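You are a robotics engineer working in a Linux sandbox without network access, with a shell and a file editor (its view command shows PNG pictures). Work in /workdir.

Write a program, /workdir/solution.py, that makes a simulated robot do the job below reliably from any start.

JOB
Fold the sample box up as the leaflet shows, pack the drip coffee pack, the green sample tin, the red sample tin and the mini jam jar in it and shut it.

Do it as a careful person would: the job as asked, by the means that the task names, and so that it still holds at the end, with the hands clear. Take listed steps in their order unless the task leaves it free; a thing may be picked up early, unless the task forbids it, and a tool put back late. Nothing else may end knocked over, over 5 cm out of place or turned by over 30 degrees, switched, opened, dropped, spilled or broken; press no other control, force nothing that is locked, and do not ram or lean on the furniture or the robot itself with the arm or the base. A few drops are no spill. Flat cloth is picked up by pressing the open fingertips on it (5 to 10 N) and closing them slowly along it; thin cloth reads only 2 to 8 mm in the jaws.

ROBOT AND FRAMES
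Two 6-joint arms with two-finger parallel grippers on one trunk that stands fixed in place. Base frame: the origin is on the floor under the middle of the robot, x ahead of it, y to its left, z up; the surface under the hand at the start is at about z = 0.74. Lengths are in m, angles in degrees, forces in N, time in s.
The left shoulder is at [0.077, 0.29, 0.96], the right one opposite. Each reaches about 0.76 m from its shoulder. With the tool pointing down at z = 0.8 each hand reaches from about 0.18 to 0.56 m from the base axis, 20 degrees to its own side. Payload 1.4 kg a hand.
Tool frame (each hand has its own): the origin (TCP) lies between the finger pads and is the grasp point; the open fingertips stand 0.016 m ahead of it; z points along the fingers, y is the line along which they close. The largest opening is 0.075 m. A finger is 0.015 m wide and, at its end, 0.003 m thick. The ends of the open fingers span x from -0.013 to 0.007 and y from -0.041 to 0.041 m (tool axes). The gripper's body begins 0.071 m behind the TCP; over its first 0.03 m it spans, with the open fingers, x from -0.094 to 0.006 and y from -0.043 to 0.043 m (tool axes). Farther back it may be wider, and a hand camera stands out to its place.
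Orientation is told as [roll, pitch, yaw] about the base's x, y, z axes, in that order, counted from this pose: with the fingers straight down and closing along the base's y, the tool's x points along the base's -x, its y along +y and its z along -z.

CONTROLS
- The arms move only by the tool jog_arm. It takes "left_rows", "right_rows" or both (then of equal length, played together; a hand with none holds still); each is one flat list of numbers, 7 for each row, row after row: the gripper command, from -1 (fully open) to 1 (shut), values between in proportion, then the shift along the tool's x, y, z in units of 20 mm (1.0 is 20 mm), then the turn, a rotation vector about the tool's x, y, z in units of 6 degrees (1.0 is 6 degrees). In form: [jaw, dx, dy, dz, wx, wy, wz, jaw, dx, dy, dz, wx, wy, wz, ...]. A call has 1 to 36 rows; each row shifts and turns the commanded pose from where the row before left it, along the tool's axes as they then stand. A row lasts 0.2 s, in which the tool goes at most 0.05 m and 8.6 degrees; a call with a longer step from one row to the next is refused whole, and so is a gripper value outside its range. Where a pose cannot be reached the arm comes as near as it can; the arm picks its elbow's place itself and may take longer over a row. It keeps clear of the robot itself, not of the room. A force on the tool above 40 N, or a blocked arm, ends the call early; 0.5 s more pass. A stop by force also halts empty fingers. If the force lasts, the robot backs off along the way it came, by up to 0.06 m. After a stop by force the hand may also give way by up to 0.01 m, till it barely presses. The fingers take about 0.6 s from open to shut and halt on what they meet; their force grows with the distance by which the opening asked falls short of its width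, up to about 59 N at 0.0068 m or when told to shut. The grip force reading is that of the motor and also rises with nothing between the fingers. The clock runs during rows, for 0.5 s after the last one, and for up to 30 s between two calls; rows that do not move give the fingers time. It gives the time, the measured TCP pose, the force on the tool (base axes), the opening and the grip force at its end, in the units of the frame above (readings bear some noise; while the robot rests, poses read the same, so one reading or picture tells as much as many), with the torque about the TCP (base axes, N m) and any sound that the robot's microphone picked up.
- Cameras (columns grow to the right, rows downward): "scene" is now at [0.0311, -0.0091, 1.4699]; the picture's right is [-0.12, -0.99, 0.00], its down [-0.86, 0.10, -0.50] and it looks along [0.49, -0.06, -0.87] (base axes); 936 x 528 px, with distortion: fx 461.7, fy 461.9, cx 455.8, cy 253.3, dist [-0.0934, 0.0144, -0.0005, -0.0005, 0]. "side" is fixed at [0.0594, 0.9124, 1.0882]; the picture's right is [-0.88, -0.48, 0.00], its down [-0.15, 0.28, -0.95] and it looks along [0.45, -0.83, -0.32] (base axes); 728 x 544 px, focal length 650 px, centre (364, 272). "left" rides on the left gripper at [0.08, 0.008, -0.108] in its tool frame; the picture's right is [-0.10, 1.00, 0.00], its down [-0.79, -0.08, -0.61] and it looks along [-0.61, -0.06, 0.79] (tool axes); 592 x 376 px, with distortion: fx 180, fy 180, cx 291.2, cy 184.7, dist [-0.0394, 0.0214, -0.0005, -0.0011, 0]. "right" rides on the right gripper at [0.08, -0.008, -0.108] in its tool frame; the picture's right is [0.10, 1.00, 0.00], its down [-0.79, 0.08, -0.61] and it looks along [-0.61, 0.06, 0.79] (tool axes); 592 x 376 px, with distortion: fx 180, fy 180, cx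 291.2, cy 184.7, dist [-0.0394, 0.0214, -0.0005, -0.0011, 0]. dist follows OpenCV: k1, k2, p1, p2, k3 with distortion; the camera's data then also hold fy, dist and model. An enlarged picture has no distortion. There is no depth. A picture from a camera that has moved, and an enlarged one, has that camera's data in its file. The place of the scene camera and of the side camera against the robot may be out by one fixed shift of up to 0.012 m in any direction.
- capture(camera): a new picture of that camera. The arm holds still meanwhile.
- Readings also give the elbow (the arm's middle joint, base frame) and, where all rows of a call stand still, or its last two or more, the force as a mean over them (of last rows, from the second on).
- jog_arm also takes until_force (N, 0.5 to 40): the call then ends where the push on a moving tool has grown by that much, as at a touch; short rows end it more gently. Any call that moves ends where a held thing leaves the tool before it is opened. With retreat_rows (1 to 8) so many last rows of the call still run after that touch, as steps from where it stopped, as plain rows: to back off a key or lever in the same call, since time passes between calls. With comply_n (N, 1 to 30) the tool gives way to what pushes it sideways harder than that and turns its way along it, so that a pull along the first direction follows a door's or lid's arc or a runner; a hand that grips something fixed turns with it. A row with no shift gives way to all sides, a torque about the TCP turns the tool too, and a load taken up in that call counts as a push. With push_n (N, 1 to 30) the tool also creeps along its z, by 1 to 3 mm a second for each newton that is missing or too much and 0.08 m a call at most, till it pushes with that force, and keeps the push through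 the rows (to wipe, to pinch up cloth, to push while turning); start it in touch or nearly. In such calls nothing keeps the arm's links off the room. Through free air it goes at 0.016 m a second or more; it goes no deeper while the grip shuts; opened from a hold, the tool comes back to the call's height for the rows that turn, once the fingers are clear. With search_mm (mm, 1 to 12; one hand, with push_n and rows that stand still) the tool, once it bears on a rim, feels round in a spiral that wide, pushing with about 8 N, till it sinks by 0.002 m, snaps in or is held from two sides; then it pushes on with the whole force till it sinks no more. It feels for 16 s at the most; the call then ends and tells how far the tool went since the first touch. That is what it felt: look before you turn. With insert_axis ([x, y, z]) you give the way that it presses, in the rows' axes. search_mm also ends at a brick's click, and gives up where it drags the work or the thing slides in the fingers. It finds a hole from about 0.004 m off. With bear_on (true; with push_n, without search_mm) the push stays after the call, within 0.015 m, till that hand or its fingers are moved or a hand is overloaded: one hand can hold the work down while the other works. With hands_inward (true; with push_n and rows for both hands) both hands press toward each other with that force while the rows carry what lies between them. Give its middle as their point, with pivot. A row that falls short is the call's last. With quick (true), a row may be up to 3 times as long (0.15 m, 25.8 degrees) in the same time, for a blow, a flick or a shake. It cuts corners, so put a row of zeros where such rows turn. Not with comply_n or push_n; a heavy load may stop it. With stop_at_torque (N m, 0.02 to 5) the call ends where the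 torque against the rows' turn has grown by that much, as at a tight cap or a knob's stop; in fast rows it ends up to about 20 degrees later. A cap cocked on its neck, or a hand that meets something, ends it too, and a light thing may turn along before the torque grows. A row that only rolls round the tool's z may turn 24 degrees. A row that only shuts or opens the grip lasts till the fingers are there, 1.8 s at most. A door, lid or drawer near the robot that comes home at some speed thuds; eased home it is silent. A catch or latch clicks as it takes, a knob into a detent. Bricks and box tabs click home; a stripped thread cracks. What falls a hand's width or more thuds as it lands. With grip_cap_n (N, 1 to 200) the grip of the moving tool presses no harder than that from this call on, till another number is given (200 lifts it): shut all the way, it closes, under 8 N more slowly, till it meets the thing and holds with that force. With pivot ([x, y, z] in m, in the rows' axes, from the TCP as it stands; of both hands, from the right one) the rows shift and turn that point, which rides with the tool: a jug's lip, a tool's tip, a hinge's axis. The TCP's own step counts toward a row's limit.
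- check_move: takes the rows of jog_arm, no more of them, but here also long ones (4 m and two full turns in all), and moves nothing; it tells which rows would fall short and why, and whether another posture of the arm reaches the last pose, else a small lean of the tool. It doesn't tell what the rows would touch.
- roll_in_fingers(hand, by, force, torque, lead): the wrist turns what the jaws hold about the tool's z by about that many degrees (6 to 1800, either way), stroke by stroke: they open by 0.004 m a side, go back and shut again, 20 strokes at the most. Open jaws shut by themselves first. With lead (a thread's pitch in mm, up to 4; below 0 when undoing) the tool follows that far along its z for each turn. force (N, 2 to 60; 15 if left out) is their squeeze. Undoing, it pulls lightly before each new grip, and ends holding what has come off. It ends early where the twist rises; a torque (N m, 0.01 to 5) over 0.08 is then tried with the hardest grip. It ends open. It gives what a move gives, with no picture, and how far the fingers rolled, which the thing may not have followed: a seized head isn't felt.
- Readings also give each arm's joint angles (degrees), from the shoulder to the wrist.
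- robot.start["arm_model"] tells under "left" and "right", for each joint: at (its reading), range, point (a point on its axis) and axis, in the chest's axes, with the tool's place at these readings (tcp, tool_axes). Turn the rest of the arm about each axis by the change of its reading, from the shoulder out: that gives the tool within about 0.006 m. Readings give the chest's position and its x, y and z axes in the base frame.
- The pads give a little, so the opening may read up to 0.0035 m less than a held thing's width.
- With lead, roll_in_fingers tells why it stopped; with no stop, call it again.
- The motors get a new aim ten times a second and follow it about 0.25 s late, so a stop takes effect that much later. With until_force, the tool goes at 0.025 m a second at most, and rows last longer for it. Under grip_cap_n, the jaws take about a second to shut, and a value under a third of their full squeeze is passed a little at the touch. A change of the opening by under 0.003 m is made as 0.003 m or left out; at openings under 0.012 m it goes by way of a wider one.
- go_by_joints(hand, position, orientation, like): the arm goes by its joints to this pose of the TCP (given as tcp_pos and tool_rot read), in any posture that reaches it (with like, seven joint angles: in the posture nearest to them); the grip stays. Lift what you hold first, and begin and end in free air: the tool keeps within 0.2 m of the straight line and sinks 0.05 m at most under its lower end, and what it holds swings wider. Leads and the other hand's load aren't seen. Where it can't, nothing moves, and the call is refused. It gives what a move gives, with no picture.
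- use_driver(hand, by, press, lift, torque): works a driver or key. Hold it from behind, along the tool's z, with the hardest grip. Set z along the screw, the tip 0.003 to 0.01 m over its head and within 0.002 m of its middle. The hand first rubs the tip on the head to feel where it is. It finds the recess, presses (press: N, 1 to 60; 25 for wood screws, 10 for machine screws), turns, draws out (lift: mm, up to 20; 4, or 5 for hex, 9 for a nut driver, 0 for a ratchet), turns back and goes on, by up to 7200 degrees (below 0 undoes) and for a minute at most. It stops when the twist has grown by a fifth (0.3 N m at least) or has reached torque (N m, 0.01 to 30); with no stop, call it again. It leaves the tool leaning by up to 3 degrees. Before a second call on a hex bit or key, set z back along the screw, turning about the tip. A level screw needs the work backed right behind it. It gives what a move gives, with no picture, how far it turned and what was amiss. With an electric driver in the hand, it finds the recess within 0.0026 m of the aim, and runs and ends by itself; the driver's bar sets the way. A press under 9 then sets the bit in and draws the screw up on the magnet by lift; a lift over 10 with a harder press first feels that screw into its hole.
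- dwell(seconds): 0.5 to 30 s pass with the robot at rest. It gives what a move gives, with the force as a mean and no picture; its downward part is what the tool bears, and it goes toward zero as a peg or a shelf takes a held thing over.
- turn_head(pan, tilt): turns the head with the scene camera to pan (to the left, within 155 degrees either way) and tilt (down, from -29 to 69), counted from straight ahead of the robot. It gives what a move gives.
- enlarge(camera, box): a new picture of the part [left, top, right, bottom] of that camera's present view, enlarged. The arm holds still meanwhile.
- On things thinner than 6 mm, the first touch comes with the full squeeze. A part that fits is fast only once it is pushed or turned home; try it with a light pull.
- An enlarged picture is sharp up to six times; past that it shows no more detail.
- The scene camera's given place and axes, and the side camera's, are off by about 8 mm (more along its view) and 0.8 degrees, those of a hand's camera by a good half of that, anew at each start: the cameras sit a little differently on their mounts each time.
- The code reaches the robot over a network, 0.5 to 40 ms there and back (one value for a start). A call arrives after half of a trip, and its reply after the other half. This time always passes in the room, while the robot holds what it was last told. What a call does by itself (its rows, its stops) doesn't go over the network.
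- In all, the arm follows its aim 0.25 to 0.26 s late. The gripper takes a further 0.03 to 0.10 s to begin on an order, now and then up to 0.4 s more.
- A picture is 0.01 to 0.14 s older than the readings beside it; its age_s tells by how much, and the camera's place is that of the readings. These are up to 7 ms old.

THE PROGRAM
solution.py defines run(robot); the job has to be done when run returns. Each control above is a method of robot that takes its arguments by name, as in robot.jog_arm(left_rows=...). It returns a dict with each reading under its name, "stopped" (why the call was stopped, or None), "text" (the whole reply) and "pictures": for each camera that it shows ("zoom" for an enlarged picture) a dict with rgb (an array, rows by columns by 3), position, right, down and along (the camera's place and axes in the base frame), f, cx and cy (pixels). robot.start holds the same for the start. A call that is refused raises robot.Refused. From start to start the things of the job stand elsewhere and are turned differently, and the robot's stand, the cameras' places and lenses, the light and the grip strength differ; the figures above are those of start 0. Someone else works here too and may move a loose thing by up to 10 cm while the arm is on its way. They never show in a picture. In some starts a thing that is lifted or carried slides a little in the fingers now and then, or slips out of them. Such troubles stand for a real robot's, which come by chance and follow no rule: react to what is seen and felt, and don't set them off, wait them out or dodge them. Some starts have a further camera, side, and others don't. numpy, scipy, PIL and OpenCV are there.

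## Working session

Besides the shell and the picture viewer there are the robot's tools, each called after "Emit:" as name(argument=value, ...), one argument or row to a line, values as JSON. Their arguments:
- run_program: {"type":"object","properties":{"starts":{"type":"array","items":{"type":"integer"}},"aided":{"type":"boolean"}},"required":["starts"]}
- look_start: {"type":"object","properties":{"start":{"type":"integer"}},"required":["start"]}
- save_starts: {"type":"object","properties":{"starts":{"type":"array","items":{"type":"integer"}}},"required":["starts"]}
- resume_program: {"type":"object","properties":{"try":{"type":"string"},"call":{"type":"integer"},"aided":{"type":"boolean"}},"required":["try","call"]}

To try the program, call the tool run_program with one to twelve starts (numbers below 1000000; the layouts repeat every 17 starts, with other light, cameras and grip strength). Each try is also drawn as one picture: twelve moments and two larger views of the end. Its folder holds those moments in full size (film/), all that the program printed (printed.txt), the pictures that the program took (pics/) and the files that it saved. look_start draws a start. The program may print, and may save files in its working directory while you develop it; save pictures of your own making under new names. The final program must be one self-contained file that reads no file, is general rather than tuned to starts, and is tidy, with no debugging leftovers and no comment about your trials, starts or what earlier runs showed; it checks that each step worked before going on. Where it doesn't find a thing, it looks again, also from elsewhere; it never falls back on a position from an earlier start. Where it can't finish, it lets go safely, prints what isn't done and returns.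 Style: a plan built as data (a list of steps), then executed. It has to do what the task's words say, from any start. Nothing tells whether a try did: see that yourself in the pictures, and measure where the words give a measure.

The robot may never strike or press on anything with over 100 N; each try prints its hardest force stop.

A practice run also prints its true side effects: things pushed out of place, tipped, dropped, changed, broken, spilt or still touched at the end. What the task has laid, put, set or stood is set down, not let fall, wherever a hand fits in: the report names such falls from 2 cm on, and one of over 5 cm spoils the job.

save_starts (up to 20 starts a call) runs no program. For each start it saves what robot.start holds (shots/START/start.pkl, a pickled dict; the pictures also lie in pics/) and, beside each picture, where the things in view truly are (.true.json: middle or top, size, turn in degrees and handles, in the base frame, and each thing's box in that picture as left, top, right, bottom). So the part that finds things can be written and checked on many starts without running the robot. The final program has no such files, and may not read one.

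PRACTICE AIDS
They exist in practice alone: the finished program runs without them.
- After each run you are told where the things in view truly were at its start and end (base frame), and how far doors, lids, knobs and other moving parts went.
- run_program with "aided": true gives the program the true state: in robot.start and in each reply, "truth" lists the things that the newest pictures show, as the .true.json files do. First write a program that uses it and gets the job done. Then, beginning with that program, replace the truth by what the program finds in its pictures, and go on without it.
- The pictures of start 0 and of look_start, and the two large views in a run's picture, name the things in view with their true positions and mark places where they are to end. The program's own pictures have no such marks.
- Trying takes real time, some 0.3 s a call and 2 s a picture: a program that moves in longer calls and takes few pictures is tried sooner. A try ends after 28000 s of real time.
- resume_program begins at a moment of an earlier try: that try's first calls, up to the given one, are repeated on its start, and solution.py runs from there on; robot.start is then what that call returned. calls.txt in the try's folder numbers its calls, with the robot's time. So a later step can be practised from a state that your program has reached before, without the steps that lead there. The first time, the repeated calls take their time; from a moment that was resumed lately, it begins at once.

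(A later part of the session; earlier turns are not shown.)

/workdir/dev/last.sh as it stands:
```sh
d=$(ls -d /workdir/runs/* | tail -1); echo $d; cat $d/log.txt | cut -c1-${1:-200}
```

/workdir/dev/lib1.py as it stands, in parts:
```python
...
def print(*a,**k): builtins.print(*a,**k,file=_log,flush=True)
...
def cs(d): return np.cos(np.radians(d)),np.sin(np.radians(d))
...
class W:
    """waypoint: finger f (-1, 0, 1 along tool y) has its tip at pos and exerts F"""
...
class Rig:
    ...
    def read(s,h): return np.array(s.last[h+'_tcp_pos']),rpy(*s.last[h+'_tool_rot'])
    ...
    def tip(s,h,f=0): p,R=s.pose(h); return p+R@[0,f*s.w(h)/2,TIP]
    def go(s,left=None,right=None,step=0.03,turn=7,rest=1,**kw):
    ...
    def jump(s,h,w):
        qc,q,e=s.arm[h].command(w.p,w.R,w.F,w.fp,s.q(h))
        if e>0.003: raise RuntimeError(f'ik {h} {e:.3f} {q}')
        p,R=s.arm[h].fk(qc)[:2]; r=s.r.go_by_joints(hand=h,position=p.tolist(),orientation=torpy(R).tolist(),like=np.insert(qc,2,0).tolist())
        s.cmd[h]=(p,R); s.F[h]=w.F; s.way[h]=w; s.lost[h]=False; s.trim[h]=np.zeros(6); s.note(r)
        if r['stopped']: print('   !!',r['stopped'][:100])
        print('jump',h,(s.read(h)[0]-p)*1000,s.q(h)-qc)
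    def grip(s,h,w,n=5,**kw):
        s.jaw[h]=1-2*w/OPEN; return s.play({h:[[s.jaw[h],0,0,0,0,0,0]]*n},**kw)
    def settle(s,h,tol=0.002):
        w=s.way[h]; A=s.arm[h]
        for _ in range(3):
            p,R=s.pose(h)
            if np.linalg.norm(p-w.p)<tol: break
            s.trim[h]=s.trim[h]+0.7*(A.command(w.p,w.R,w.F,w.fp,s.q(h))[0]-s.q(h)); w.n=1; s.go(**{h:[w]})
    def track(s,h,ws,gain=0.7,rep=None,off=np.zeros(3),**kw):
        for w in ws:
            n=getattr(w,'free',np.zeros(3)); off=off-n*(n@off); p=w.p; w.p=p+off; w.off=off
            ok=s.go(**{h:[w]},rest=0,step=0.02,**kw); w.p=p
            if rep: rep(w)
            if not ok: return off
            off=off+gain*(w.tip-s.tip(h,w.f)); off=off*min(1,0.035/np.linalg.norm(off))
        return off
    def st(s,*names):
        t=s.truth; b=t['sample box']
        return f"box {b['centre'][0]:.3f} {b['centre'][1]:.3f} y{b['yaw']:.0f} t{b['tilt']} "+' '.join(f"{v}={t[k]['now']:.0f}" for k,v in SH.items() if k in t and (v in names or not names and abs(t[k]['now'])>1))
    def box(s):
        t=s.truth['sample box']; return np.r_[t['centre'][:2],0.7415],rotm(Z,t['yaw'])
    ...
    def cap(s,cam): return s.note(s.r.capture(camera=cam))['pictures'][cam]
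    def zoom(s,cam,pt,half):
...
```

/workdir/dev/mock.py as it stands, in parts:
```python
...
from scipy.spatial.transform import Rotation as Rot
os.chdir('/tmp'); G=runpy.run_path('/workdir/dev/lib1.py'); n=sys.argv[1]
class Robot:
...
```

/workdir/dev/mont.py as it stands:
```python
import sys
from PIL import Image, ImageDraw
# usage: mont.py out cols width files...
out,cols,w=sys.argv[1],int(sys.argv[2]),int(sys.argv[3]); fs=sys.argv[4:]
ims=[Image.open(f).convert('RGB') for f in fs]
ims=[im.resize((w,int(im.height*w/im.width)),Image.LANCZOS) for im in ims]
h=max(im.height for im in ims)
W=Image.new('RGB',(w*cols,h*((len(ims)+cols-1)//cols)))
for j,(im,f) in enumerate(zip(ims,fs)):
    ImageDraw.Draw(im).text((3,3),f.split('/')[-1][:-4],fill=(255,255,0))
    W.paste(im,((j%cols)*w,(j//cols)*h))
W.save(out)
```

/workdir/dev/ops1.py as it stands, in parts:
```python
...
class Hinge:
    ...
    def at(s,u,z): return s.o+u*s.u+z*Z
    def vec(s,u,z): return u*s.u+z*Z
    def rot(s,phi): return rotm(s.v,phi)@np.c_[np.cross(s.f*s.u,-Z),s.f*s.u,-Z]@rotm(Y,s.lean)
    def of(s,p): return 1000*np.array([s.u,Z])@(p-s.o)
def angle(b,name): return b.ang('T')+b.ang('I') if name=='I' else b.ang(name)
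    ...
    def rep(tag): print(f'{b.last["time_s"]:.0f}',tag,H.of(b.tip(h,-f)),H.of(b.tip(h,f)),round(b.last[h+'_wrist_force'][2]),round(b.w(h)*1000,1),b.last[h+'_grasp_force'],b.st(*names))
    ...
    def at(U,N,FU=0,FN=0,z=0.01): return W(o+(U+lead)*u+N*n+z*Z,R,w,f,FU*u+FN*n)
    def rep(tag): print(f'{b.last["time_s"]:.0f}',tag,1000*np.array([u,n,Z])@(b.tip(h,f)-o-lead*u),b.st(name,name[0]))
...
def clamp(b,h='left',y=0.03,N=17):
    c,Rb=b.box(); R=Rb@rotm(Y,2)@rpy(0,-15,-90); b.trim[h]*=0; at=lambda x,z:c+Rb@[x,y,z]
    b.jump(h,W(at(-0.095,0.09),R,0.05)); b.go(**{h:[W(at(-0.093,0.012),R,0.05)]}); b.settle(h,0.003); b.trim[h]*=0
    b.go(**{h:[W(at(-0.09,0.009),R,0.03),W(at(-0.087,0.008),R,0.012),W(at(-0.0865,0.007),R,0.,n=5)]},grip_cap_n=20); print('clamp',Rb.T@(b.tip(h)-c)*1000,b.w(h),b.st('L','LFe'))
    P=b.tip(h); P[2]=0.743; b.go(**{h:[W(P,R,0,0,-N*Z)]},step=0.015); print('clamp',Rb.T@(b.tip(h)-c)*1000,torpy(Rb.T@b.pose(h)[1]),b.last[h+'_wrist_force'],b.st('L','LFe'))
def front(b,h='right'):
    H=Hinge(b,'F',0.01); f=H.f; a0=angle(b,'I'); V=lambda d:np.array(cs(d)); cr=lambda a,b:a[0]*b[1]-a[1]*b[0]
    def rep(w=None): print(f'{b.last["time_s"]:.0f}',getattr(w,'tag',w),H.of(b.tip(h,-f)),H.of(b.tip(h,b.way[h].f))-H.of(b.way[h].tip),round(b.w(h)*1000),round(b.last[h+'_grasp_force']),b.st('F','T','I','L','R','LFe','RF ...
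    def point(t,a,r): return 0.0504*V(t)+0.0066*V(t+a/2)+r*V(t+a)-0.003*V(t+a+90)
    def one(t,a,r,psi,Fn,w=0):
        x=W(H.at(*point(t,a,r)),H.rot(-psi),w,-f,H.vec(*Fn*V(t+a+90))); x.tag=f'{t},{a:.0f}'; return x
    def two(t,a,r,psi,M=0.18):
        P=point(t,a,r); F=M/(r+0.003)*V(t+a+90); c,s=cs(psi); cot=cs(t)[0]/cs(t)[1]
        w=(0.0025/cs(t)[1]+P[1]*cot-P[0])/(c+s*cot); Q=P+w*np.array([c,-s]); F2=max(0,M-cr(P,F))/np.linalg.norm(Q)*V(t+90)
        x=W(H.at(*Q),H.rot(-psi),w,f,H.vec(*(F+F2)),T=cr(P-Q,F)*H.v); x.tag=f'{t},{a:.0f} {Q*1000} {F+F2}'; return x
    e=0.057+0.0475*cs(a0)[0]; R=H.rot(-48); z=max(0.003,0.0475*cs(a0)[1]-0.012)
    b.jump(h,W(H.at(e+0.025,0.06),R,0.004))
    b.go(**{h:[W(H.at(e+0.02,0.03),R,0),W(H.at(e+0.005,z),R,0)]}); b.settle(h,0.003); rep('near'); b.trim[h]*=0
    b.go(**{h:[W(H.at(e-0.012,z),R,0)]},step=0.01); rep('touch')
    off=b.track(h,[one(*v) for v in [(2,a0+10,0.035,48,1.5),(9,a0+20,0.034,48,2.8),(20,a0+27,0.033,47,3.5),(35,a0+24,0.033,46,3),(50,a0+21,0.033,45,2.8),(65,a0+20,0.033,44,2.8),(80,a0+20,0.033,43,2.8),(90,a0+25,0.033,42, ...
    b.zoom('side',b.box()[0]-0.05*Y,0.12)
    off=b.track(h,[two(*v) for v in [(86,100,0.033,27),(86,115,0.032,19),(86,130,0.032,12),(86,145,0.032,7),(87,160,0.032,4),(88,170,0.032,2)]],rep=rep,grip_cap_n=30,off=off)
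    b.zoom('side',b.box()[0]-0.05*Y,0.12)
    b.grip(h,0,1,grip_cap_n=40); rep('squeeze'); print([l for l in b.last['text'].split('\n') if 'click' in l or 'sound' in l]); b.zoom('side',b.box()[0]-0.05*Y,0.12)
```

```bash
cd /workdir; sh dev/last.sh 190 | head -70;  python dev/mont.py m.png 3 420 $(ls $(ls -d runs/* | tail -1)/pics/*zoom*.png | tail -3)
```

```text
/workdir/runs/038_start12
resumed /workdir/runs/034_start12/rec.pkl (0.0, 6)
jump left [ 0.9 -0.1 -0.2] [ 0.1  0.6 -0.8  0.5  0.3  0.3]
clamp [-85.1  29.3   8.6] 0.0024 box 0.399 0.176 y1 t0 L=92 LFe=83
clamp [-85.3  29.9   7.2] [ -1.7 -15.  -89.5] [-2.1, 0.4, 22.5] box 0.399 0.176 y1 t0 L=92 LFe=83
jump right [2.5 1.3 4.5] [ 0.1 -0.5 -0.4  0.2  0.1 -0.2]
281 near [103.9   9.7] [-0.9  1. ] 0 43 0.399 0.176 y1 t0 L=92 R=73 LFe=83 RFe=86 F=0 T=5 I=20 [0. 0.]
282 touch [91.1  9.9] [3.3 1.2] 0 44 0.399 0.176 y1 t0 L=92 R=73 LFe=83 RFe=86 F=0 T=6 I=21 [0. 0.]
283 2,36 [86. 23.] [-0.1 -0.1] 0 44 0.399 0.176 y1 t0 L=92 R=73 LFe=83 RFe=86 F=5 T=9 I=26 [0. 0.]
284 9,46 [75.6 38.8] [-1.9  1.4] 0 43 0.399 0.176 y1 t0 L=91 R=73 LFe=84 RFe=86 F=12 T=12 I=31 [0.1 0.1]
285 20,53 [65.  51.8] [ 0.5 -0.8] 0 43 0.399 0.176 y1 t0 L=91 R=73 LFe=84 RFe=86 F=19 T=16 I=38 [ 1.4 -0.9]
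286 35,50 [51.8 63.5] [ 1.2 -3.7] 0 44 0.399 0.176 y1 t0 L=91 R=73 LFe=87 RFe=86 F=30 T=16 I=39 [ 1.  -0.3]
286 50,47 [32.3 76.9] [-1.  -1.1] 0 43 0.399 0.176 y1 t0 L=92 R=73 LFe=88 RFe=86 F=47 T=16 I=39 [0.1 2.3]
287 65,46 [10.4 90.9] [-2.2  6.7] 0 43 0.399 0.176 y1 t0 L=92 R=73 LFe=89 RFe=86 F=60 T=16 I=39 [0.9 3.1]
288 80,46 [-11.7  90.5] [-2.1  5.9] 0 43 0.399 0.176 y1 t0 L=92 R=73 LFe=89 RFe=86 F=74 T=16 I=39 [ 2.4 -1.6]
289 90,51 [-30.5  86. ] [-4.   6.5] 12 0 0.399 0.176 y1 t0 L=92 R=73 LFe=90 RFe=89 F=85 T=17 I=41 [ 3.9 -5.7]
290 90,65 [-42.8  91.8] [-10.6  19.1] 29 0 0.399 0.176 y1 t0 L=92 R=74 LFe=90 RFe=91 F=84 T=20 I=51 [  6.7 -10.3]
291 90,82 [-58.1  92.5] [-21.5  29.6] 42 0 0.399 0.176 y1 t0 L=92 R=76 LFe=90 RFe=102 F=90 T=21 I=59 [ 14.1 -23.7]
292 86,100 [ 4.9 34.4] [-0.6 -4.9] [-61.2  88.6] [-32.   26.9] 44 0 0.399 0.176 y1 t0 L=92 R=76 LFe=90 RFe=103 F=90 T=20 I=63 [ 19.2 -29.2]
294 86,115 [ 4.8 32.6] [-1.4 -4.6] [-61.4  81. ] [-32.6  28.3] 39 0 0.399 0.176 y1 t0 L=92 R=77 LFe=90 RFe=103 F=90 T=20 I=66 [ 22.9 -26.4]
294 86,130 [ 4.6 29.8] [-2.5 -3.8] [-59.4  73.5] [-32.5  29.4] 35 0 0.399 0.176 y1 t0 L=92 R=78 LFe=91 RFe=103 F=91 T=20 I=68 [ 24.5 -24.8]
295 86,145 [ 4.3 26.1] [-4.2 -2.7] [-55.6  67.7] [-32.4  31.9] 29 0 0.399 0.176 y1 t0 L=92 R=79 LFe=98 RFe=104 F=91 T=20 I=70 [ 25.2 -24.2]
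296 87,160 [ 3.7 21.9] [-6.6 -1.4] [-53.8  63.8] [-34.1  34.9] 24 0 0.399 0.176 y1 t0 L=92 R=79 LFe=112 RFe=105 F=91 T=21 I=71 [ 25.  -24.3]
298 88,170 [ 3.2 19.9] [-8.3 -0.6] [-48.4  60.5] [-34.5  36.3] 18 1 0.399 0.176 y1 t0 L=92 R=80 LFe=115 RFe=105 F=92 T=22 I=71 [ 24.7 -24.7]
299 squeeze [-38.3  53.7] [-41.5  33.8] 0 14 0.399 0.176 y1 t0 L=92 R=81 LFe=113 RFe=102 F=91 T=22 I=74 [0. 0.]
[]
box 0.399 0.176 y1 t0 L=92 R=81 LFe=113 RFe=102 LBe=87 RBe=86 F=91 T=22 I=74
```

View /workdir/m.png

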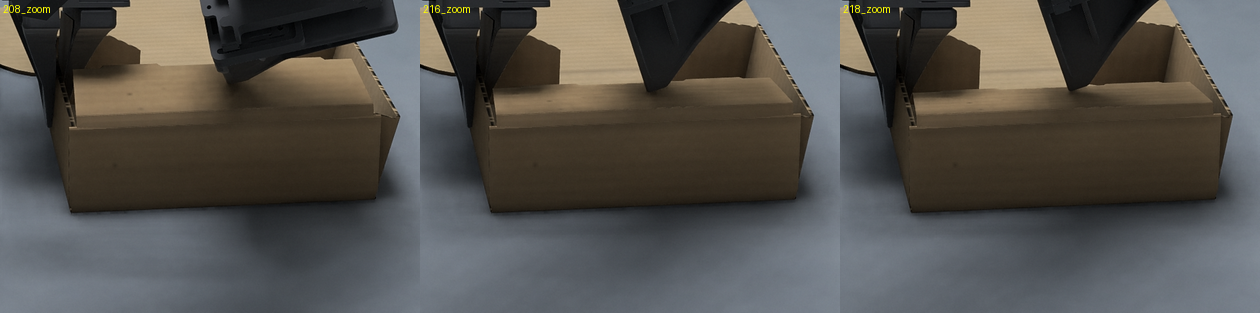

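```bash
cd /workdir; python - <<'E'
s=open('dev/lib1.py').read()
a=s.index('    def track('); b=s.index('    def st(s,*names)')
s=s[:a]+'''    def track(s,h,ws,gain=0.85,rep=None,off=np.zeros(3),tol=0.005,**kw):
        for w in ws:
            n=getattr(w,'free',np.zeros(3))
            for k in range(3):
                off=off-n*(n@off); p=w.p; w.p=p+off; w.off=off
                ok=s.go(**{h:[w]},rest=0,step=0.02,**kw); w.p=p
                if rep: rep(w)
                if not ok: return off
                e=w.tip-s.tip(h,w.f); e-=n*(n@e); off=off+gain*e; off=off*min(1,0.06/np.linalg.norm(off))
                if np.linalg.norm(e)<tol: break
        return off
'''+s[b:]
open('dev/lib1.py','w').write(s)
s=open('dev/ops1.py').read()
a=s.index("    def two(t,a,r,psi,M=0.18)"); b=s.index("    e=0.057+0.0475*cs(a0)[0]")
s=s[:a]+'''    def two(u,z,psi,w,Fl,Ft):
        x=W(H.at(u,z),H.rot(-psi),w,f,H.vec(*np.add(Fl,Ft)),T=(cr(-w*V(-psi),Fl)-Ft[0]*(0.05-z)*(psi<5))*H.v); x.tag=f'psi {psi} z {z}'; return x
'''+s[b:]
a=s.index("    off=b.track(h,[one(*v)"); b=s.index("    b.grip(h,0,1,grip_cap_n=40)")
s=s[:a]+'''    off=b.track(h,[one(*v) for v in [(4,a0+10,0.034,48,2),(10,a0+20,0.032,48,3.2),(20,a0+29,0.03,49,4.2),(33,a0+30,0.029,51,4.2,0.02),(47,a0+30,0.029,53,4.2,0.045),(61,a0+30,0.029,54,4.2,0.051),(74,a0+30,0.029,54,4.2,0.051)]],rep=rep)
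    off=b.track(h,[two(*v) for v in [(0.008,0.034,52,0.05,(-2.7,-4.2),(-1,0)),(0.005,0.034,41,0.048,(-1.8,-6.8),(-1.5,0)),(0.005,0.034,29,0.045,(0.3,-7.5),(-2.5,0))]],rep=rep,off=off)
    b.zoom('side',b.box()[0]-0.05*Y,0.12)
    off=b.track(h,[two(*v) for v in [(0.005,0.034,16,0.042,(2.5,-7),(-6.5,0)),(0.005,0.03,4,0.039,(4,-6),(-7.5,-2)),(0.004,0.018,0,0.035,(6,-4),(-7.5,-5)),(0.003,0.01,0,0.028,(7,-3),(-7.5,-5)),(0.002,0.008,0,0.016,(7,-2),(-7.5,-4))]],rep=rep,grip_cap_n=30,off=off)
    b.zoom('side',b.box()[0]-0.05*Y,0.12)
'''+s[b:]
open('dev/ops1.py','w').write(s)
E
cat > /tmp/body.py <<'E'
def run(robot):
    b=Rig(robot,'/workdir/runs/021_start12/cal.pkl'); c,Rb=b.box()
    front(b); print(b.st())
E
cat dev/lib1.py dev/ops1.py /tmp/body.py > solution.py; python dev/mock.py 12 0.4 0.18;  sed -n 147,155p runs/038_start12/calls.txt
```

```text
22 psi 4 z 0.03 [-55.5  33.6] [-0.6 -0.7] 60 0 0.400 0.180 y0 t0 L=0 R=0 LFe=-0 RFe=-0 F=-0 T=-0 I=-0 [-3.9 28.8]
23 psi 0 z 0.018 [-37.9   9.3] [18.  -5.4] 60 0 0.400 0.180 y0 t0 L=0 R=0 LFe=-0 RFe=-0 F=-0 T=-0 I=-0 [-3.4 29.5]
RuntimeError('ik right 0 0.015 [ 51.1  73.6  27.   69.7 101.6  50.2]') [('<module>', 37), ('run', 236), ('front', 231), ('track', 123), ('go', 84)]
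147 268.6 s jog_arm
148 270.0 s go_by_joints
149 271.4 s jog_arm
150 276.3 s jog_arm
151 277.6 s jog_arm
152 277.6 s capture
153 278.8 s go_by_joints
154 280.2 s jog_arm
155 281.1 s jog_arm
```

Emit:
resume_program(
  try="038_start12",
  call=152,
  aided=true,
)

```text
start 12: the program ran to its end; ended at 301 s after 28 calls; force stops 1, the hardest at 40 N; side effects: sb box is still touched; sb box front is still touched; sb box inner is still touched; sb box left side is still touched; picture: runs/039_start12/film.png
truly, at the start (base frame, m): sample box middle [0.353, 0.104, 0.741], turned 1.0 degrees; drip coffee pack middle [0.291, -0.306, 0.754], turned -16.0 degrees; sample box inside top [0.353, 0.105, 0.743], turned 1.0 degrees; sample tin middle [0.35, -0.15, 0.754], turned 6.0 degrees; sample tin middle [0.428, -0.322, 0.754], turned -27.0 degrees; mini jam jar middle [0.236, -0.138, 0.757], turned -81.0 degrees; sample box left front ear middle [0.244, -0.004, 0.741], turned to -0.0 degrees (shut 90.0, open 0.0); sample box left side middle [0.242, 0.101, 0.741], turned to 0.0 degrees (shut 90.0, open 0.0); sample box front wall middle [0.356, -0.001, 0.741], turned to -0.0 degrees (shut 90.0, open 0.0); sample box wall top middle [0.356, -0.029, 0.741], turned to -0.0 degrees (shut 90.0, open 0.0); sample box inner wall middle [0.357, -0.057, 0.741], turned to -0.0 degrees (shut 90.0, open 0.0); sample box left back ear middle [0.24, 0.205, 0.741], turned to 0.0 degrees (shut 90.0, open 0.0); sample box back wall middle [0.351, 0.208, 0.741], turned to -0.0 degrees (shut 90.0, open 0.0); sample box right front ear middle [0.467, 0.001, 0.741], turned to -0.0 degrees (shut 90.0, open 0.0); sample box right side middle [0.465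, 0.106, 0.741], turned to 0.0 degrees (shut 90.0, open 0.0); sample box right back ear middle [0.463, 0.21, 0.741], turned to 0.0 degrees (shut 90.0, open 0.0)
truly, at the end (base frame, m): sample box middle [0.401, 0.178, 0.743], turned 2.0 degrees; drip coffee pack middle [0.291, -0.306, 0.754], turned -16.0 degrees; sample box inside top [0.401, 0.18, 0.744], turned 2.0 degrees; sample tin middle [0.35, -0.15, 0.754], turned 6.0 degrees; sample tin middle [0.428, -0.322, 0.754], turned -27.0 degrees; mini jam jar middle [0.236, -0.138, 0.757], turned -81.0 degrees; sample box front wall middle [0.403, 0.099, 0.768], turned to 90.5 degrees (shut 90.0, open 0.0); sample box inner wall middle [0.403, 0.109, 0.773], turned to 124.4 degrees (shut 90.0, open 0.0); sample box left side middle [0.315, 0.175, 0.767], turned to 91.9 degrees (shut 90.0, open 0.0); sample box wall top middle [0.403, 0.102, 0.795], turned to 43.1 degrees (shut 90.0, open 0.0); sample box left back ear middle [0.34, 0.253, 0.766], turned to 86.6 degrees (shut 90.0, open 0.0); sample box right front ear middle [0.462, 0.104, 0.77], turned to 89.9 degrees (shut 90.0, open 0.0); sample box left front ear middle [0.347, 0.1, 0.766], turned to 90.0 degrees (shut 90.0, open 0.0); sample box right side middle [0.488, 0.181, 0.769], turned to 87.1 degrees (shut 90.0, open 0.0); sample box back wall middle [0.397, 0.282, 0.742], turned to 0.2 degrees (shut 90.0, open 0.0); sample box right back ear middle [0.458, 0.257, 0.769], turned to 86.4 degrees (shut 90.0, open 0.0)
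truly, parts that move: sample box left front ear turns from 90 (shut) to 0 (open) degrees: -0 at the start, -0 to 124.5 on the way, 90 at the end; sample box left side turns from 90 (shut) to 0 (open) degrees: 0 at the start, 0 to 91.9 on the way, 91.9 at the end; sample box front wall turns from 90 (shut) to 0 (open) degrees: -0 at the start, -0 to 91.7 on the way, 90.5 at the end; sample box wall top turns from 90 (shut) to 0 (open) degrees: -0 at the start, -0 to 43.1 on the way, 43.1 at the end; sample box inner wall turns from 90 (shut) to 0 (open) degrees: -0 at the start, -0 to 124.4 on the way, 124.4 at the end; sample box left back ear turns from 90 (shut) to 0 (open) degrees: 0 at the start, 0 to 86.7 on the way, 86.6 at the end; sample box back wall turns from 90 (shut) to 0 (open) degrees: -0 at the start, -0 to 0.2 on the way, 0.2 at the end; sample box right front ear turns from 90 (shut) to 0 (open) degrees: -0 at the start, -0 to 105.3 on the way, 89.9 at the end
```

```bash
cd /workdir; sh dev/last.sh 190 | head -70;  python dev/mont.py m.png 3 420 $(ls $(ls -d runs/* | tail -1)/pics/*zoom*.png | tail -3)
```

```text
/workdir/runs/039_start12
resumed /workdir/runs/038_start12/rec.pkl (0.0, 5)
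jump right [2.6 1.3 4.5] [ 0.1 -0.5 -0.4  0.2  0.1 -0.2]
281 near [103.9   9.7] [-0.9  1. ] 0 44 0.399 0.176 y1 t0 L=92 R=73 LFe=83 RFe=86 F=0 T=5 I=20 [0. 0.]
282 touch [91.3  8.5] [ 3.5 -0.2] 0 43 0.399 0.176 y1 t0 L=92 R=73 LFe=83 RFe=86 F=0 T=6 I=21 [0. 0.]
283 4,36 [82.3 26.9] [-2.1  1.4] 0 44 0.399 0.176 y1 t0 L=92 R=73 LFe=84 RFe=86 F=6 T=10 I=28 [0. 0.]
284 10,46 [74.7 38. ] [-0.9  0.9] 0 43 0.399 0.176 y1 t0 L=91 R=73 LFe=84 RFe=86 F=12 T=13 I=32 [ 1.8 -1.2]
285 20,55 [62.4 49.7] [-0.2 -0.6] 0 43 0.399 0.176 y1 t0 L=91 R=73 LFe=84 RFe=86 F=18 T=17 I=40 [ 2.6 -2. ]
286 33,56 [50.8 61.6] [ 1.7 -0.6] 20 0 0.399 0.177 y1 t0 L=91 R=73 LFe=87 RFe=86 F=31 T=17 I=41 [ 2.8 -1.5]
288 47,56 [31.5 72.7] [-1.1  0.5] 45 0 0.399 0.177 y1 t0 L=92 R=73 LFe=88 RFe=86 F=48 T=16 I=39 [ 1.3 -1. ]
288 61,56 [15.8 75.1] [ 1.6 -2.9] 51 0 0.399 0.177 y1 t0 L=92 R=73 LFe=89 RFe=86 F=62 T=16 I=37 [ 2.3 -1.5]
289 74,56 [-3.2 77.5] [ 0.5 -1.6] 51 0 0.399 0.177 y1 t0 L=92 R=73 LFe=89 RFe=86 F=76 T=15 I=35 [0.9 1. ]
290 psi 52 z 0.034 [-23.5  73.7] [-0.  -0.2] 51 1 0.400 0.177 y1 t0 L=92 R=73 LFe=90 RFe=97 F=90 T=17 I=38 [0.4 2.4]
291 psi 41 z 0.034 [-28.5  65.4] [ 2.6 -0.2] 48 1 0.400 0.177 y1 t0 L=92 R=76 LFe=98 RFe=101 F=91 T=24 I=50 [0.5 2.5]
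292 psi 29 z 0.034 [-30.4  62.6] [3.9 6.8] 45 0 0.400 0.177 y1 t0 L=91 R=77 LFe=112 RFe=102 F=91 T=25 I=54 [-1.7  2.7]
293 psi 29 z 0.034 [-30.6  60.9] [4.  5.6] 45 0 0.400 0.177 y1 t0 L=91 R=77 LFe=117 RFe=102 F=92 T=25 I=57 [-5.1 -3.1]
294 psi 29 z 0.034 [-31.   59.5] [3.7 4.7] 45 0 0.400 0.177 y1 t0 L=92 R=78 LFe=117 RFe=103 F=92 T=25 I=59 [-8.5 -7.8]
294 psi 16 z 0.034 [-44.2  54.2] [-9.5  8.1] 42 0 0.400 0.179 y2 t0 L=91 R=81 LFe=124 RFe=105 F=92 T=32 I=63 [-11.6 -11.8]
295 psi 16 z 0.034 [-44.1  53.7] [-9.3  7. ] 42 0 0.400 0.179 y2 t0 L=91 R=82 LFe=124 RFe=105 F=92 T=32 I=65 [ -3.5 -18.6]
296 psi 16 z 0.034 [-43.7  52.2] [-9.   4.4] 42 2 0.400 0.179 y2 t0 L=91 R=82 LFe=124 RFe=105 F=92 T=32 I=67 [  4.3 -24.5]
297 psi 4 z 0.03 [-41.6  46.8] [-8.3 10.6] 39 0 0.400 0.179 y2 t0 L=92 R=84 LFe=115 RFe=103 F=92 T=28 I=79 [ 12.  -28.3]
298 psi 4 z 0.03 [-41.5  45.8] [-8.2  8.9] 39 0 0.400 0.179 y2 t0 L=92 R=85 LFe=111 RFe=102 F=91 T=28 I=81 [ 19.  -37.4]
298 psi 4 z 0.03 [-34.   17.3] [ -0.4 -19.1] 39 2 0.400 0.179 y2 t0 L=92 R=86 LFe=91 RFe=90 F=90 T=37 I=113 [ 26.  -44.9]
   !! stopped in row 1 (right hand): the force on the tool passed its limit at 40 N (the readings are from
299 psi 0 z 0.018 [-39.   11.8] [ -4.5 -13.3] 39 1 0.400 0.178 y2 t0 L=92 R=86 LFe=90 RFe=89 F=88 T=28 I=113 [ 26.3 -28.7]
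301 squeeze [-21.    6.3] [ -6.8 -14.6] 18 35 0.401 0.178 y2 t1 L=92 R=87 LFe=90 RFe=90 F=90 T=43 I=124 [0. 0.]
[]
box 0.401 0.178 y2 t1 L=92 R=87 LFe=90 RFe=90 LBe=87 RBe=86 F=90 T=43 I=124
```

View /workdir/m.png

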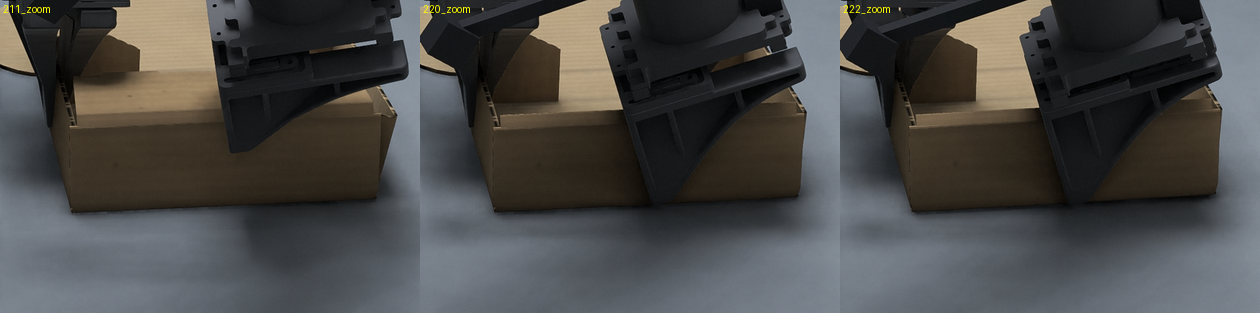

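```bash
cd /workdir; cat > /tmp/body.py <<'E'
def run(robot):
    b=Rig(robot,'/workdir/runs/021_start12/cal.pkl'); h='right'; H=Hinge(b,'F',0.01)
    def rep(t): print(t,H.of(b.tip(h,-1)),round(b.w(h)*1000,1),b.last[h+'_grasp_force'],b.last[h+'_wrist_force'],b.st('F','T','I','L','R','LFe','RFe'),[l for l in b.last['text'].split('\n') if 'click' in l or 'sound' in l])
    rep('start')
    b.go(right=[W(H.at(-0.006,0.018),H.rot(0),0.022,n=3)],grip_cap_n=200); rep('up')
    for w in (0.016,0.012,0.0):
        b.go(right=[W(H.at(-0.004,0.015),H.rot(0),w,F=-8*Z,n=4)]); rep(w)
    b.go(right=[W(H.at(-0.004,0.015),H.rot(0),0,F=-20*Z,n=4)]); rep('down')
    b.zoom('side',b.box()[0]-0.05*Y,0.12)
    b.go(right=[W(H.at(-0.004,0.015),H.rot(0),0.035,n=4),W(H.at(-0.004,0.08),H.rot(0),0.035)]); rep('off'); b.cap('right')
E
cat dev/lib1.py dev/ops1.py /tmp/body.py > solution.py; tail -2 runs/039_start12/calls.txt
```

```text
179 300.7 s jog_arm
180 300.8 s enlarge
```

Emit:
resume_program(
  try="039_start12",
  call=180,
  aided=true,
)

```text
start 12: the program ran to its end; ended at 311 s after 9 calls; force stops 1, the hardest at 40 N; side effects: sb box left side is still touched; picture: runs/040_start12/film.png
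truly, at the start (base frame, m): sample box middle [0.353, 0.104, 0.741], turned 1.0 degrees; drip coffee pack middle [0.291, -0.306, 0.754], turned -16.0 degrees; sample box inside top [0.353, 0.105, 0.743], turned 1.0 degrees; sample tin middle [0.35, -0.15, 0.754], turned 6.0 degrees; sample tin middle [0.428, -0.322, 0.754], turned -27.0 degrees; mini jam jar middle [0.236, -0.138, 0.757], turned -81.0 degrees; sample box left front ear middle [0.244, -0.004, 0.741], turned to -0.0 degrees (shut 90.0, open 0.0); sample box left side middle [0.242, 0.101, 0.741], turned to 0.0 degrees (shut 90.0, open 0.0); sample box front wall middle [0.356, -0.001, 0.741], turned to -0.0 degrees (shut 90.0, open 0.0); sample box wall top middle [0.356, -0.029, 0.741], turned to -0.0 degrees (shut 90.0, open 0.0); sample box inner wall middle [0.357, -0.057, 0.741], turned to -0.0 degrees (shut 90.0, open 0.0); sample box left back ear middle [0.24, 0.205, 0.741], turned to 0.0 degrees (shut 90.0, open 0.0); sample box back wall middle [0.351, 0.208, 0.741], turned to -0.0 degrees (shut 90.0, open 0.0); sample box right front ear middle [0.467, 0.001, 0.741], turned to -0.0 degrees (shut 90.0, open 0.0); sample box right side middle [0.465, 0.106, 0.741], turned to 0.0 degrees (shut 90.0, open 0.0); sample box right back ear middle [0.463, 0.21, 0.741], turned to 0.0 degrees (shut 90.0, open 0.0)
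truly, at the end (base frame, m): sample box middle [0.401, 0.175, 0.742], turned 1.0 degrees; drip coffee pack middle [0.291, -0.306, 0.754], turned -16.0 degrees; sample box inside top [0.401, 0.177, 0.743], turned 1.0 degrees; sample tin middle [0.35, -0.15, 0.754], turned 6.0 degrees; sample tin middle [0.428, -0.322, 0.754], turned -27.0 degrees; mini jam jar middle [0.236, -0.138, 0.757], turned -81.0 degrees; sample box inner wall middle [0.402, 0.087, 0.799], turned to 71.2 degrees (shut 90.0, open 0.0); sample box left side middle [0.315, 0.174, 0.767], turned to 91.6 degrees (shut 90.0, open 0.0); sample box left back ear middle [0.341, 0.252, 0.766], turned to 86.6 degrees (shut 90.0, open 0.0); sample box wall top middle [0.403, 0.065, 0.785], turned to 30.7 degrees (shut 90.0, open 0.0); sample box front wall middle [0.403, 0.081, 0.762], turned to 52.0 degrees (shut 90.0, open 0.0); sample box right front ear middle [0.464, 0.099, 0.771], turned to 86.3 degrees (shut 90.0, open 0.0); sample box left front ear middle [0.346, 0.098, 0.766], turned to 88.5 degrees (shut 90.0, open 0.0); sample box back wall middle [0.398, 0.28, 0.742], turned to 0.1 degrees (shut 90.0, open 0.0); sample box right side middle [0.491, 0.177, 0.766], turned to 80.7 degrees (shut 90.0, open 0.0); sample box right back ear middle [0.462, 0.254, 0.771], turned to 86.4 degrees (shut 90.0, open 0.0)
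truly, parts that move: sample box left front ear turns from 90 (shut) to 0 (open) degrees: -0 at the start, -0 to 124.5 on the way, 88.5 at the end; sample box left side turns from 90 (shut) to 0 (open) degrees: 0 at the start, 0 to 91.9 on the way, 91.6 at the end; sample box front wall turns from 90 (shut) to 0 (open) degrees: -0 at the start, -0 to 91.7 on the way, 52 at the end; sample box wall top turns from 90 (shut) to 0 (open) degrees: -0 at the start, -0 to 57.1 on the way, 30.7 at the end; sample box inner wall turns from 90 (shut) to 0 (open) degrees: -0 at the start, -0 to 124.4 on the way, 71.2 at the end; sample box left back ear turns from 90 (shut) to 0 (open) degrees: 0 at the start, 0 to 86.7 on the way, 86.6 at the end; sample box back wall turns from 90 (shut) to 0 (open) degrees: -0 at the start, -0.1 to 0.2 on the way, 0.1 at the end; sample box right front ear turns from 90 (shut) to 0 (open) degrees: -0 at the start, -0 to 105.3 on the way, 86.3 at the end
```

```bash
cd /workdir; sh dev/last.sh 190 | head -70
```

```text
/workdir/runs/040_start12
resumed /workdir/runs/039_start12/rec.pkl (0.10000000000002274, 27)
start [-0.8  3.4] 18.2 33.4 [-5.2, -7.4, 0.9] box 0.401 0.178 y2 t1 L=92 R=87 LFe=90 RFe=90 F=90 T=43 I=124 []
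up [2.9 9.7] 22.4 2.4 [-2.1, -3.0, 0.1] box 0.400 0.176 y1 t0 L=92 R=87 LFe=90 RFe=90 F=90 T=37 I=124 []
0.016 [4.7 6.8] 15.6 1.0 [5.2, 7.1, 5.6] box 0.400 0.177 y1 t0 L=92 R=88 LFe=90 RFe=90 F=90 T=52 I=122 []
0.012 [2.8 5.9] 12.4 4.8 [1.2, 2.9, 6.1] box 0.400 0.176 y1 t0 L=92 R=88 LFe=90 RFe=90 F=90 T=53 I=122 []
0.0 [1.7 6.3] 8.4 58.0 [-0.4, 0.8, 5.5] box 0.400 0.176 y1 t0 L=92 R=88 LFe=90 RFe=90 F=91 T=56 I=123 []
down [0.9 5.8] 8.4 58.4 [1.2, 2.6, 17.2] box 0.400 0.176 y1 t0 L=92 R=88 LFe=90 RFe=90 F=91 T=57 I=122 []
off [16.9 72.9] 35.2 0.0 [2.0, 2.9, 0.4] box 0.401 0.175 y1 t0 L=92 R=81 LFe=88 RFe=86 F=52 T=31 I=71 []
```

```bash
cd /workdir; python - <<'E'
s=open('dev/ops1.py').read()
s=s[:s.index('def front(')]+'''def front(b,h='right'):
    H=Hinge(b,'F',0.01); f=H.f; a0=angle(b,'I'); V=lambda d:np.array(cs(d)); cr=lambda a,b:a[0]*b[1]-a[1]*b[0]
    def rep(w=None): print(f'{b.last["time_s"]:.0f}',getattr(w,'tag',w),H.of(b.tip(h,-f)),H.of(b.tip(h,b.way[h].f))-H.of(b.way[h].tip),round(b.w(h)*1000),round(b.last[h+'_grasp_force']),b.st('F','T','I','L','R','LFe','RFe')[4:],H.of(H.o+getattr(w,'off',0)),b.last.get('sound',''))
    def point(t,a,r): return 0.0504*V(t)+0.0066*V(t+max(a/2,a-20))+r*V(t+a)-0.003*V(t+a+90)
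    def one(t,a,r,psi,Fn,w=0,Ft=0):
        x=W(H.at(*point(t,a,r)),H.rot(-psi),w,-f,H.vec(*(Fn*V(t+a+90)-Ft*V(t+a)))); x.tag=f'{t},{a:.0f}'; return x
    def two(u,z,psi,w,Fl,Ft):
        x=W(H.at(u,z),H.rot(-psi),w,f,H.vec(*np.add(Fl,Ft)),T=(cr(-w*V(-psi),Fl)-Ft[0]*(0.05-z)*(psi<5))*H.v); x.tag=f'psi {psi} z {z}'; x.free=H.u; return x
    e=0.057+0.0475*cs(a0)[0]; R=H.rot(-48); z=max(0.003,0.0475*cs(a0)[1]-0.012)
    b.jump(h,W(H.at(e+0.025,0.06),R,0.004))
    b.go(**{h:[W(H.at(e+0.02,0.03),R,0),W(H.at(e+0.005,z),R,0)]}); b.settle(h,0.003); rep('near'); b.trim[h]*=0
    b.go(**{h:[W(H.at(e-0.008,z),R,0)]},step=0.01); rep('touch')
    off=b.track(h,[one(*v) for v in [(3,17,0.04,48,1.5),(10,27,0.038,48,2.7),(20,34,0.035,49,3.5),(35,34,0.032,51,3.5,0.02),(50,31,0.029,53,3.5,0.04,0.5),(65,29,0.027,55,3.6,0.043,1),(80,28,0.025,56,3.8,0.043,1),(89,36,0.024,56,6,0.043,2),(89,55,0.022,53,7.5,0.041,2.5),(89,75,0.021,43,8.5,0.039,2)]],rep=rep)
    b.zoom('side',b.box()[0]-0.05*Y,0.12)
    off=b.track(h,[two(*v) for v in [(0.006,0.037,32,0.033,(1,-10),(-2,0)),(0.006,0.036,17,0.03,(3.5,-9),(-5.5,0)),(0.006,0.035,4,0.026,(6,-6.5),(-8,-1)),(0.005,0.024,0,0.021,(6,-5),(-7.5,-3)),(0.004,0.018,0,0.015,(7,-3),(-7.5,-4))]],rep=rep,grip_cap_n=200,off=off)
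    b.zoom('side',b.box()[0]-0.05*Y,0.12)
    b.grip(h,0,3); rep('squeeze'); print([l for l in b.last['text'].split('\\n') if 'click' in l or 'sound' in l]); b.zoom('side',b.box()[0]-0.05*Y,0.12)
'''
open('dev/ops1.py','w').write(s)
E
cat > /tmp/body.py <<'E'
def run(robot):
    b=Rig(robot,'/workdir/runs/021_start12/cal.pkl'); c,Rb=b.box()
    clamp(b); b.cap('side'); front(b); print(b.st())
E
cat dev/lib1.py dev/ops1.py /tmp/body.py > solution.py; python dev/mock.py 12 0.4 0.18 | tail -1
```

```text
ok 31.79999999999998
```

Emit:
resume_program(
  try="032_start12",
  call=141,
  aided=true,
)

```text
start 12: the program ran to its end; ended at 296 s after 41 calls; force stops 0; side effects: sb box left side is still touched; sb box inner is still touched; picture: runs/041_start12/film.png
truly, at the start (base frame, m): sample box middle [0.353, 0.104, 0.741], turned 1.0 degrees; drip coffee pack middle [0.291, -0.306, 0.754], turned -16.0 degrees; sample box inside top [0.353, 0.105, 0.743], turned 1.0 degrees; sample tin middle [0.35, -0.15, 0.754], turned 6.0 degrees; sample tin middle [0.428, -0.322, 0.754], turned -27.0 degrees; mini jam jar middle [0.236, -0.138, 0.757], turned -81.0 degrees; sample box left front ear middle [0.244, -0.004, 0.741], turned to -0.0 degrees (shut 90.0, open 0.0); sample box left side middle [0.242, 0.101, 0.741], turned to 0.0 degrees (shut 90.0, open 0.0); sample box front wall middle [0.356, -0.001, 0.741], turned to -0.0 degrees (shut 90.0, open 0.0); sample box wall top middle [0.356, -0.029, 0.741], turned to -0.0 degrees (shut 90.0, open 0.0); sample box inner wall middle [0.357, -0.057, 0.741], turned to -0.0 degrees (shut 90.0, open 0.0); sample box left back ear middle [0.24, 0.205, 0.741], turned to 0.0 degrees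 (shut 90.0, open 0.0); sample box back wall middle [0.351, 0.208, 0.741], turned to -0.0 degrees (shut 90.0, open 0.0); sample box right front ear middle [0.467, 0.001, 0.741], turned to -0.0 degrees (shut 90.0, open 0.0); sample box right side middle [0.465, 0.106, 0.741], turned to 0.0 degrees (shut 90.0, open 0.0); sample box right back ear middle [0.463, 0.21, 0.741], turned to 0.0 degrees (shut 90.0, open 0.0)
truly, at the end (base frame, m): sample box middle [0.401, 0.182, 0.742], turned 4.0 degrees; drip coffee pack middle [0.291, -0.306, 0.754], turned -16.0 degrees; sample box inside top [0.401, 0.184, 0.743], turned 4.0 degrees; sample tin middle [0.35, -0.15, 0.754], turned 6.0 degrees; sample tin middle [0.428, -0.322, 0.754], turned -27.0 degrees; mini jam jar middle [0.236, -0.138, 0.757], turned -81.0 degrees; sample box inner wall middle [0.406, 0.102, 0.822], turned to 10.8 degrees (shut 90.0, open 0.0); sample box wall top middle [0.406, 0.097, 0.795], turned to 10.2 degrees (shut 90.0, open 0.0); sample box left side middle [0.315, 0.177, 0.767], turned to 91.8 degrees (shut 90.0, open 0.0); sample box front wall middle [0.406, 0.1, 0.766], turned to 82.0 degrees (shut 90.0, open 0.0); sample box left back ear middle [0.338, 0.256, 0.766], turned to 86.7 degrees (shut 90.0, open 0.0); sample box left front ear middle [0.349, 0.103, 0.766], turned to 89.4 degrees (shut 90.0, open 0.0); sample box right front ear middle [0.471, 0.109, 0.774], turned to 86.8 degrees (shut 90.0, open 0.0); sample box back wall middle [0.394, 0.286, 0.742], turned to -0.1 degrees (shut 90.0, open 0.0); sample box right side middle [0.494, 0.188, 0.766], turned to 72.9 degrees (shut 90.0, open 0.0); sample box right back ear middle [0.463, 0.264, 0.774], turned to 86.5 degrees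 (shut 90.0, open 0.0)
truly, parts that move: sample box left front ear turns from 90 (shut) to 0 (open) degrees: -0 at the start, -0 to 114.1 on the way, 89.4 at the end; sample box left side turns from 90 (shut) to 0 (open) degrees: 0 at the start, 0 to 91.9 on the way, 91.8 at the end; sample box front wall turns from 90 (shut) to 0 (open) degrees: -0 at the start, -0 to 91.5 on the way, 82 at the end; sample box wall top turns from 90 (shut) to 0 (open) degrees: -0 at the start, -0 to 19.7 on the way, 10.2 at the end; sample box inner wall turns from 90 (shut) to 0 (open) degrees: -0 at the start, -0 to 19.8 on the way, 10.8 at the end; sample box left back ear turns from 90 (shut) to 0 (open) degrees: 0 at the start, 0 to 86.7 on the way, 86.7 at the end; sample box back wall turns from 90 (shut) to 0 (open) degrees: -0 at the start, -0.1 to 0.1 on the way, -0.1 at the end; sample box right front ear turns from 90 (shut) to 0 (open) degrees: -0 at the start, -0 to 96.5 on the way, 86.8 at the end
```

```bash
cd /workdir; sh dev/last.sh 190 | head -70
```

```text
/workdir/runs/041_start12
resumed /workdir/runs/037_start12/rec.pkl (0.0, 0)
jump left [ 0.6 -0.1 -0.1] [ 0.   0.5 -0.6  0.5  0.2 -0. ]
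clamp [-86.8  30.4   8.3] 0.0024 box 0.399 0.176 y1 t0 L=92 LFe=83
clamp [-86.   30.3   7.5] [ -1.8 -14.9 -89.4] [-1.6, -0.1, 22.6] box 0.399 0.176 y1 t0 L=92 LFe=83
jump right [2.9 1.1 4.8] [ 0.1 -0.5 -0.5  0.5  0.1 -0.4]
269 near [109.3   5.2] [0.5 2.2] 0 41 0.399 0.176 y1 t0 L=92 R=73 LFe=83 RFe=86 F=-0 T=4 I=6 [0. 0.] 
270 touch [101.5   2.3] [ 5.7 -0.7] 0 41 0.399 0.176 y1 t0 L=92 R=73 LFe=83 RFe=86 F=-0 T=4 I=6 [0. 0.] 
271 3,17 [99.4 13. ] [ 4.  -1.8] 0 41 0.399 0.176 y1 t0 L=92 R=73 LFe=83 RFe=86 F=3 T=7 I=9 [0. 0.] 
272 10,27 [86.6 35.6] [-1.2  3.8] 0 42 0.400 0.177 y2 t0 L=91 R=73 LFe=84 RFe=86 F=10 T=15 I=18 [-3.4  1.5] 
273 20,34 [72.5 48.1] [-3.2  0.4] 0 42 0.400 0.177 y2 t0 L=90 R=73 LFe=84 RFe=86 F=20 T=17 I=20 [-2.4 -1.7] 
274 35,34 [59.7 62.8] [ 0.1 -0.1] 20 0 0.400 0.177 y2 t0 L=91 R=73 LFe=87 RFe=86 F=34 T=17 I=19 [ 0.3 -2. ] 
276 50,31 [39.2 78.4] [-3.5  5.6] 40 0 0.400 0.177 y2 t0 L=92 R=73 LFe=89 RFe=86 F=53 T=14 I=16 [ 0.2 -1.9] 
276 50,31 [38.8 75.6] [-3.8  2.8] 40 0 0.400 0.177 y2 t0 L=92 R=73 LFe=88 RFe=86 F=54 T=13 I=15 [ 3.2 -6.7] 
277 65,29 [31.7 65.9] [  8.  -13.4] 43 0 0.400 0.177 y2 t0 L=92 R=73 LFe=89 RFe=86 F=59 T=12 I=13 [ 6.4 -9. ] 
278 65,29 [24.  70.1] [ 0.3 -9.3] 43 0 0.400 0.177 y2 t0 L=92 R=73 LFe=89 RFe=86 F=66 T=11 I=13 [-0.4  2.4] 
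279 65,29 [20.8 80.5] [-2.8  1.2] 43 0 0.400 0.177 y2 t0 L=92 R=73 LFe=89 RFe=86 F=68 T=11 I=13 [-0.7 10.3] 
279 80,28 [ 5.1 84. ] [1.7 3.1] 43 0 0.400 0.177 y2 t0 L=92 R=73 LFe=89 RFe=86 F=79 T=11 I=13 [1.6 9.2] 
280 89,36 [-1.8 59.7] [ 10.6 -18.4] 43 0 0.400 0.177 y2 t0 L=92 R=73 LFe=90 RFe=92 F=90 T=10 I=10 [0.2 6.6] 
281 89,36 [-2.8 61.5] [  9.6 -16.6] 43 0 0.400 0.177 y2 t0 L=92 R=73 LFe=91 RFe=93 F=91 T=10 I=10 [-8.8 22.3] 
282 89,36 [-10.8  72.2] [ 1.6 -5.9] 43 0 0.401 0.178 y3 t0 L=92 R=73 LFe=94 RFe=94 F=91 T=14 I=14 [-16.9  36.4] 
283 89,55 [-13.4  70.2] [ 5.5 -1. ] 43 0 0.401 0.178 y3 t0 L=91 R=73 LFe=102 RFe=96 F=91 T=18 I=17 [-18.3  41.4] 
284 89,55 [-15.   70.8] [ 3.9 -0.4] 43 0 0.401 0.179 y3 t0 L=91 R=73 LFe=106 RFe=96 F=91 T=19 I=18 [-22.9  42.2] 
285 89,75 [-15.   69.7] [8.8 6.7] 39 0 0.401 0.179 y3 t0 L=91 R=73 LFe=108 RFe=96 F=91 T=19 I=18 [-26.2  42.6] 
285 89,75 [-16.3  70.4] [7.6 7.4] 38 0 0.401 0.179 y3 t0 L=91 R=73 LFe=108 RFe=96 F=91 T=19 I=18 [-33.7  36.8] 
286 89,75 [-19.9  69.7] [3.9 6.7] 38 0 0.401 0.182 y4 t0 L=91 R=73 LFe=110 RFe=96 F=91 T=20 I=17 [-40.1  30.5] 
287 psi 32 z 0.037 [-2.8 59.2] [20.8  6.4] 34 0 0.401 0.182 y4 t0 L=92 R=73 LFe=90 RFe=88 F=86 T=8 I=9 [-0.  24.8] 
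288 psi 32 z 0.037 [-4.3 58. ] [19.2  5.1] 34 1 0.401 0.182 y4 t0 L=92 R=73 LFe=90 RFe=89 F=88 T=8 I=9 [-0.  19.4] 
289 psi 32 z 0.037 [-6.4 58.4] [17.   5.3] 34 0 0.401 0.182 y4 t0 L=92 R=73 LFe=90 RFe=92 F=90 T=8 I=9 [ 0.  15.1] 
290 psi 17 z 0.036 [-6.5 58.3] [15.7 14.7] 29 0 0.401 0.182 y4 t0 L=92 R=73 LFe=95 RFe=93 F=91 T=9 I=9 [-0.  10.6] 
290 psi 17 z 0.036 [-7.6 57.7] [14.6 14. ] 29 0 0.401 0.182 y4 t0 L=92 R=73 LFe=100 RFe=93 F=91 T=9 I=9 [ 0.  -1.9] 
291 psi 17 z 0.036 [-8.2 56.6] [14. 13.] 29 0 0.401 0.182 y4 t0 L=91 R=73 LFe=112 RFe=94 F=91 T=12 I=9 [  0.  -13.9] 
292 psi 4 z 0.035 [-8.3 56.1] [11.3 19.6] 26 0 0.401 0.182 y4 t0 L=91 R=73 LFe=113 RFe=95 F=91 T=15 I=9 [ -0.  -24.9] 
293 psi 4 z 0.035 [-8.7 55.7] [10.8 19.2] 26 0 0.401 0.182 y4 t0 L=91 R=73 LFe=113 RFe=95 F=91 T=15 I=9 [  0.  -41.5] 
294 psi 4 z 0.035 [-8.3 50. ] [11.3 13.8] 26 0 0.401 0.182 y4 t0 L=91 R=73 LFe=114 RFe=95 F=92 T=16 I=9 [  0.  -57.8] 
   !! stopped in row 1 (right hand): the arm was blocked; the commanded pose is now the measured one
295 psi 0 z 0.024 [-0.1 59.5] [15.3 35.9] 20 0 0.401 0.182 y4 t0 L=92 R=73 LFe=90 RFe=88 F=87 T=9 I=10 [ -0.  -59.3] 
296 squeeze [ 4.4 59. ] [-0.6 35. ] 0 41 0.401 0.182 y4 t0 L=92 R=73 LFe=89 RFe=87 F=82 T=10 I=11 [0. 0.] 
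[]
box 0.401 0.182 y4 t0 L=92 R=73 LFe=89 RFe=87 LBe=87 RBe=86 F=82 T=10 I=11
```

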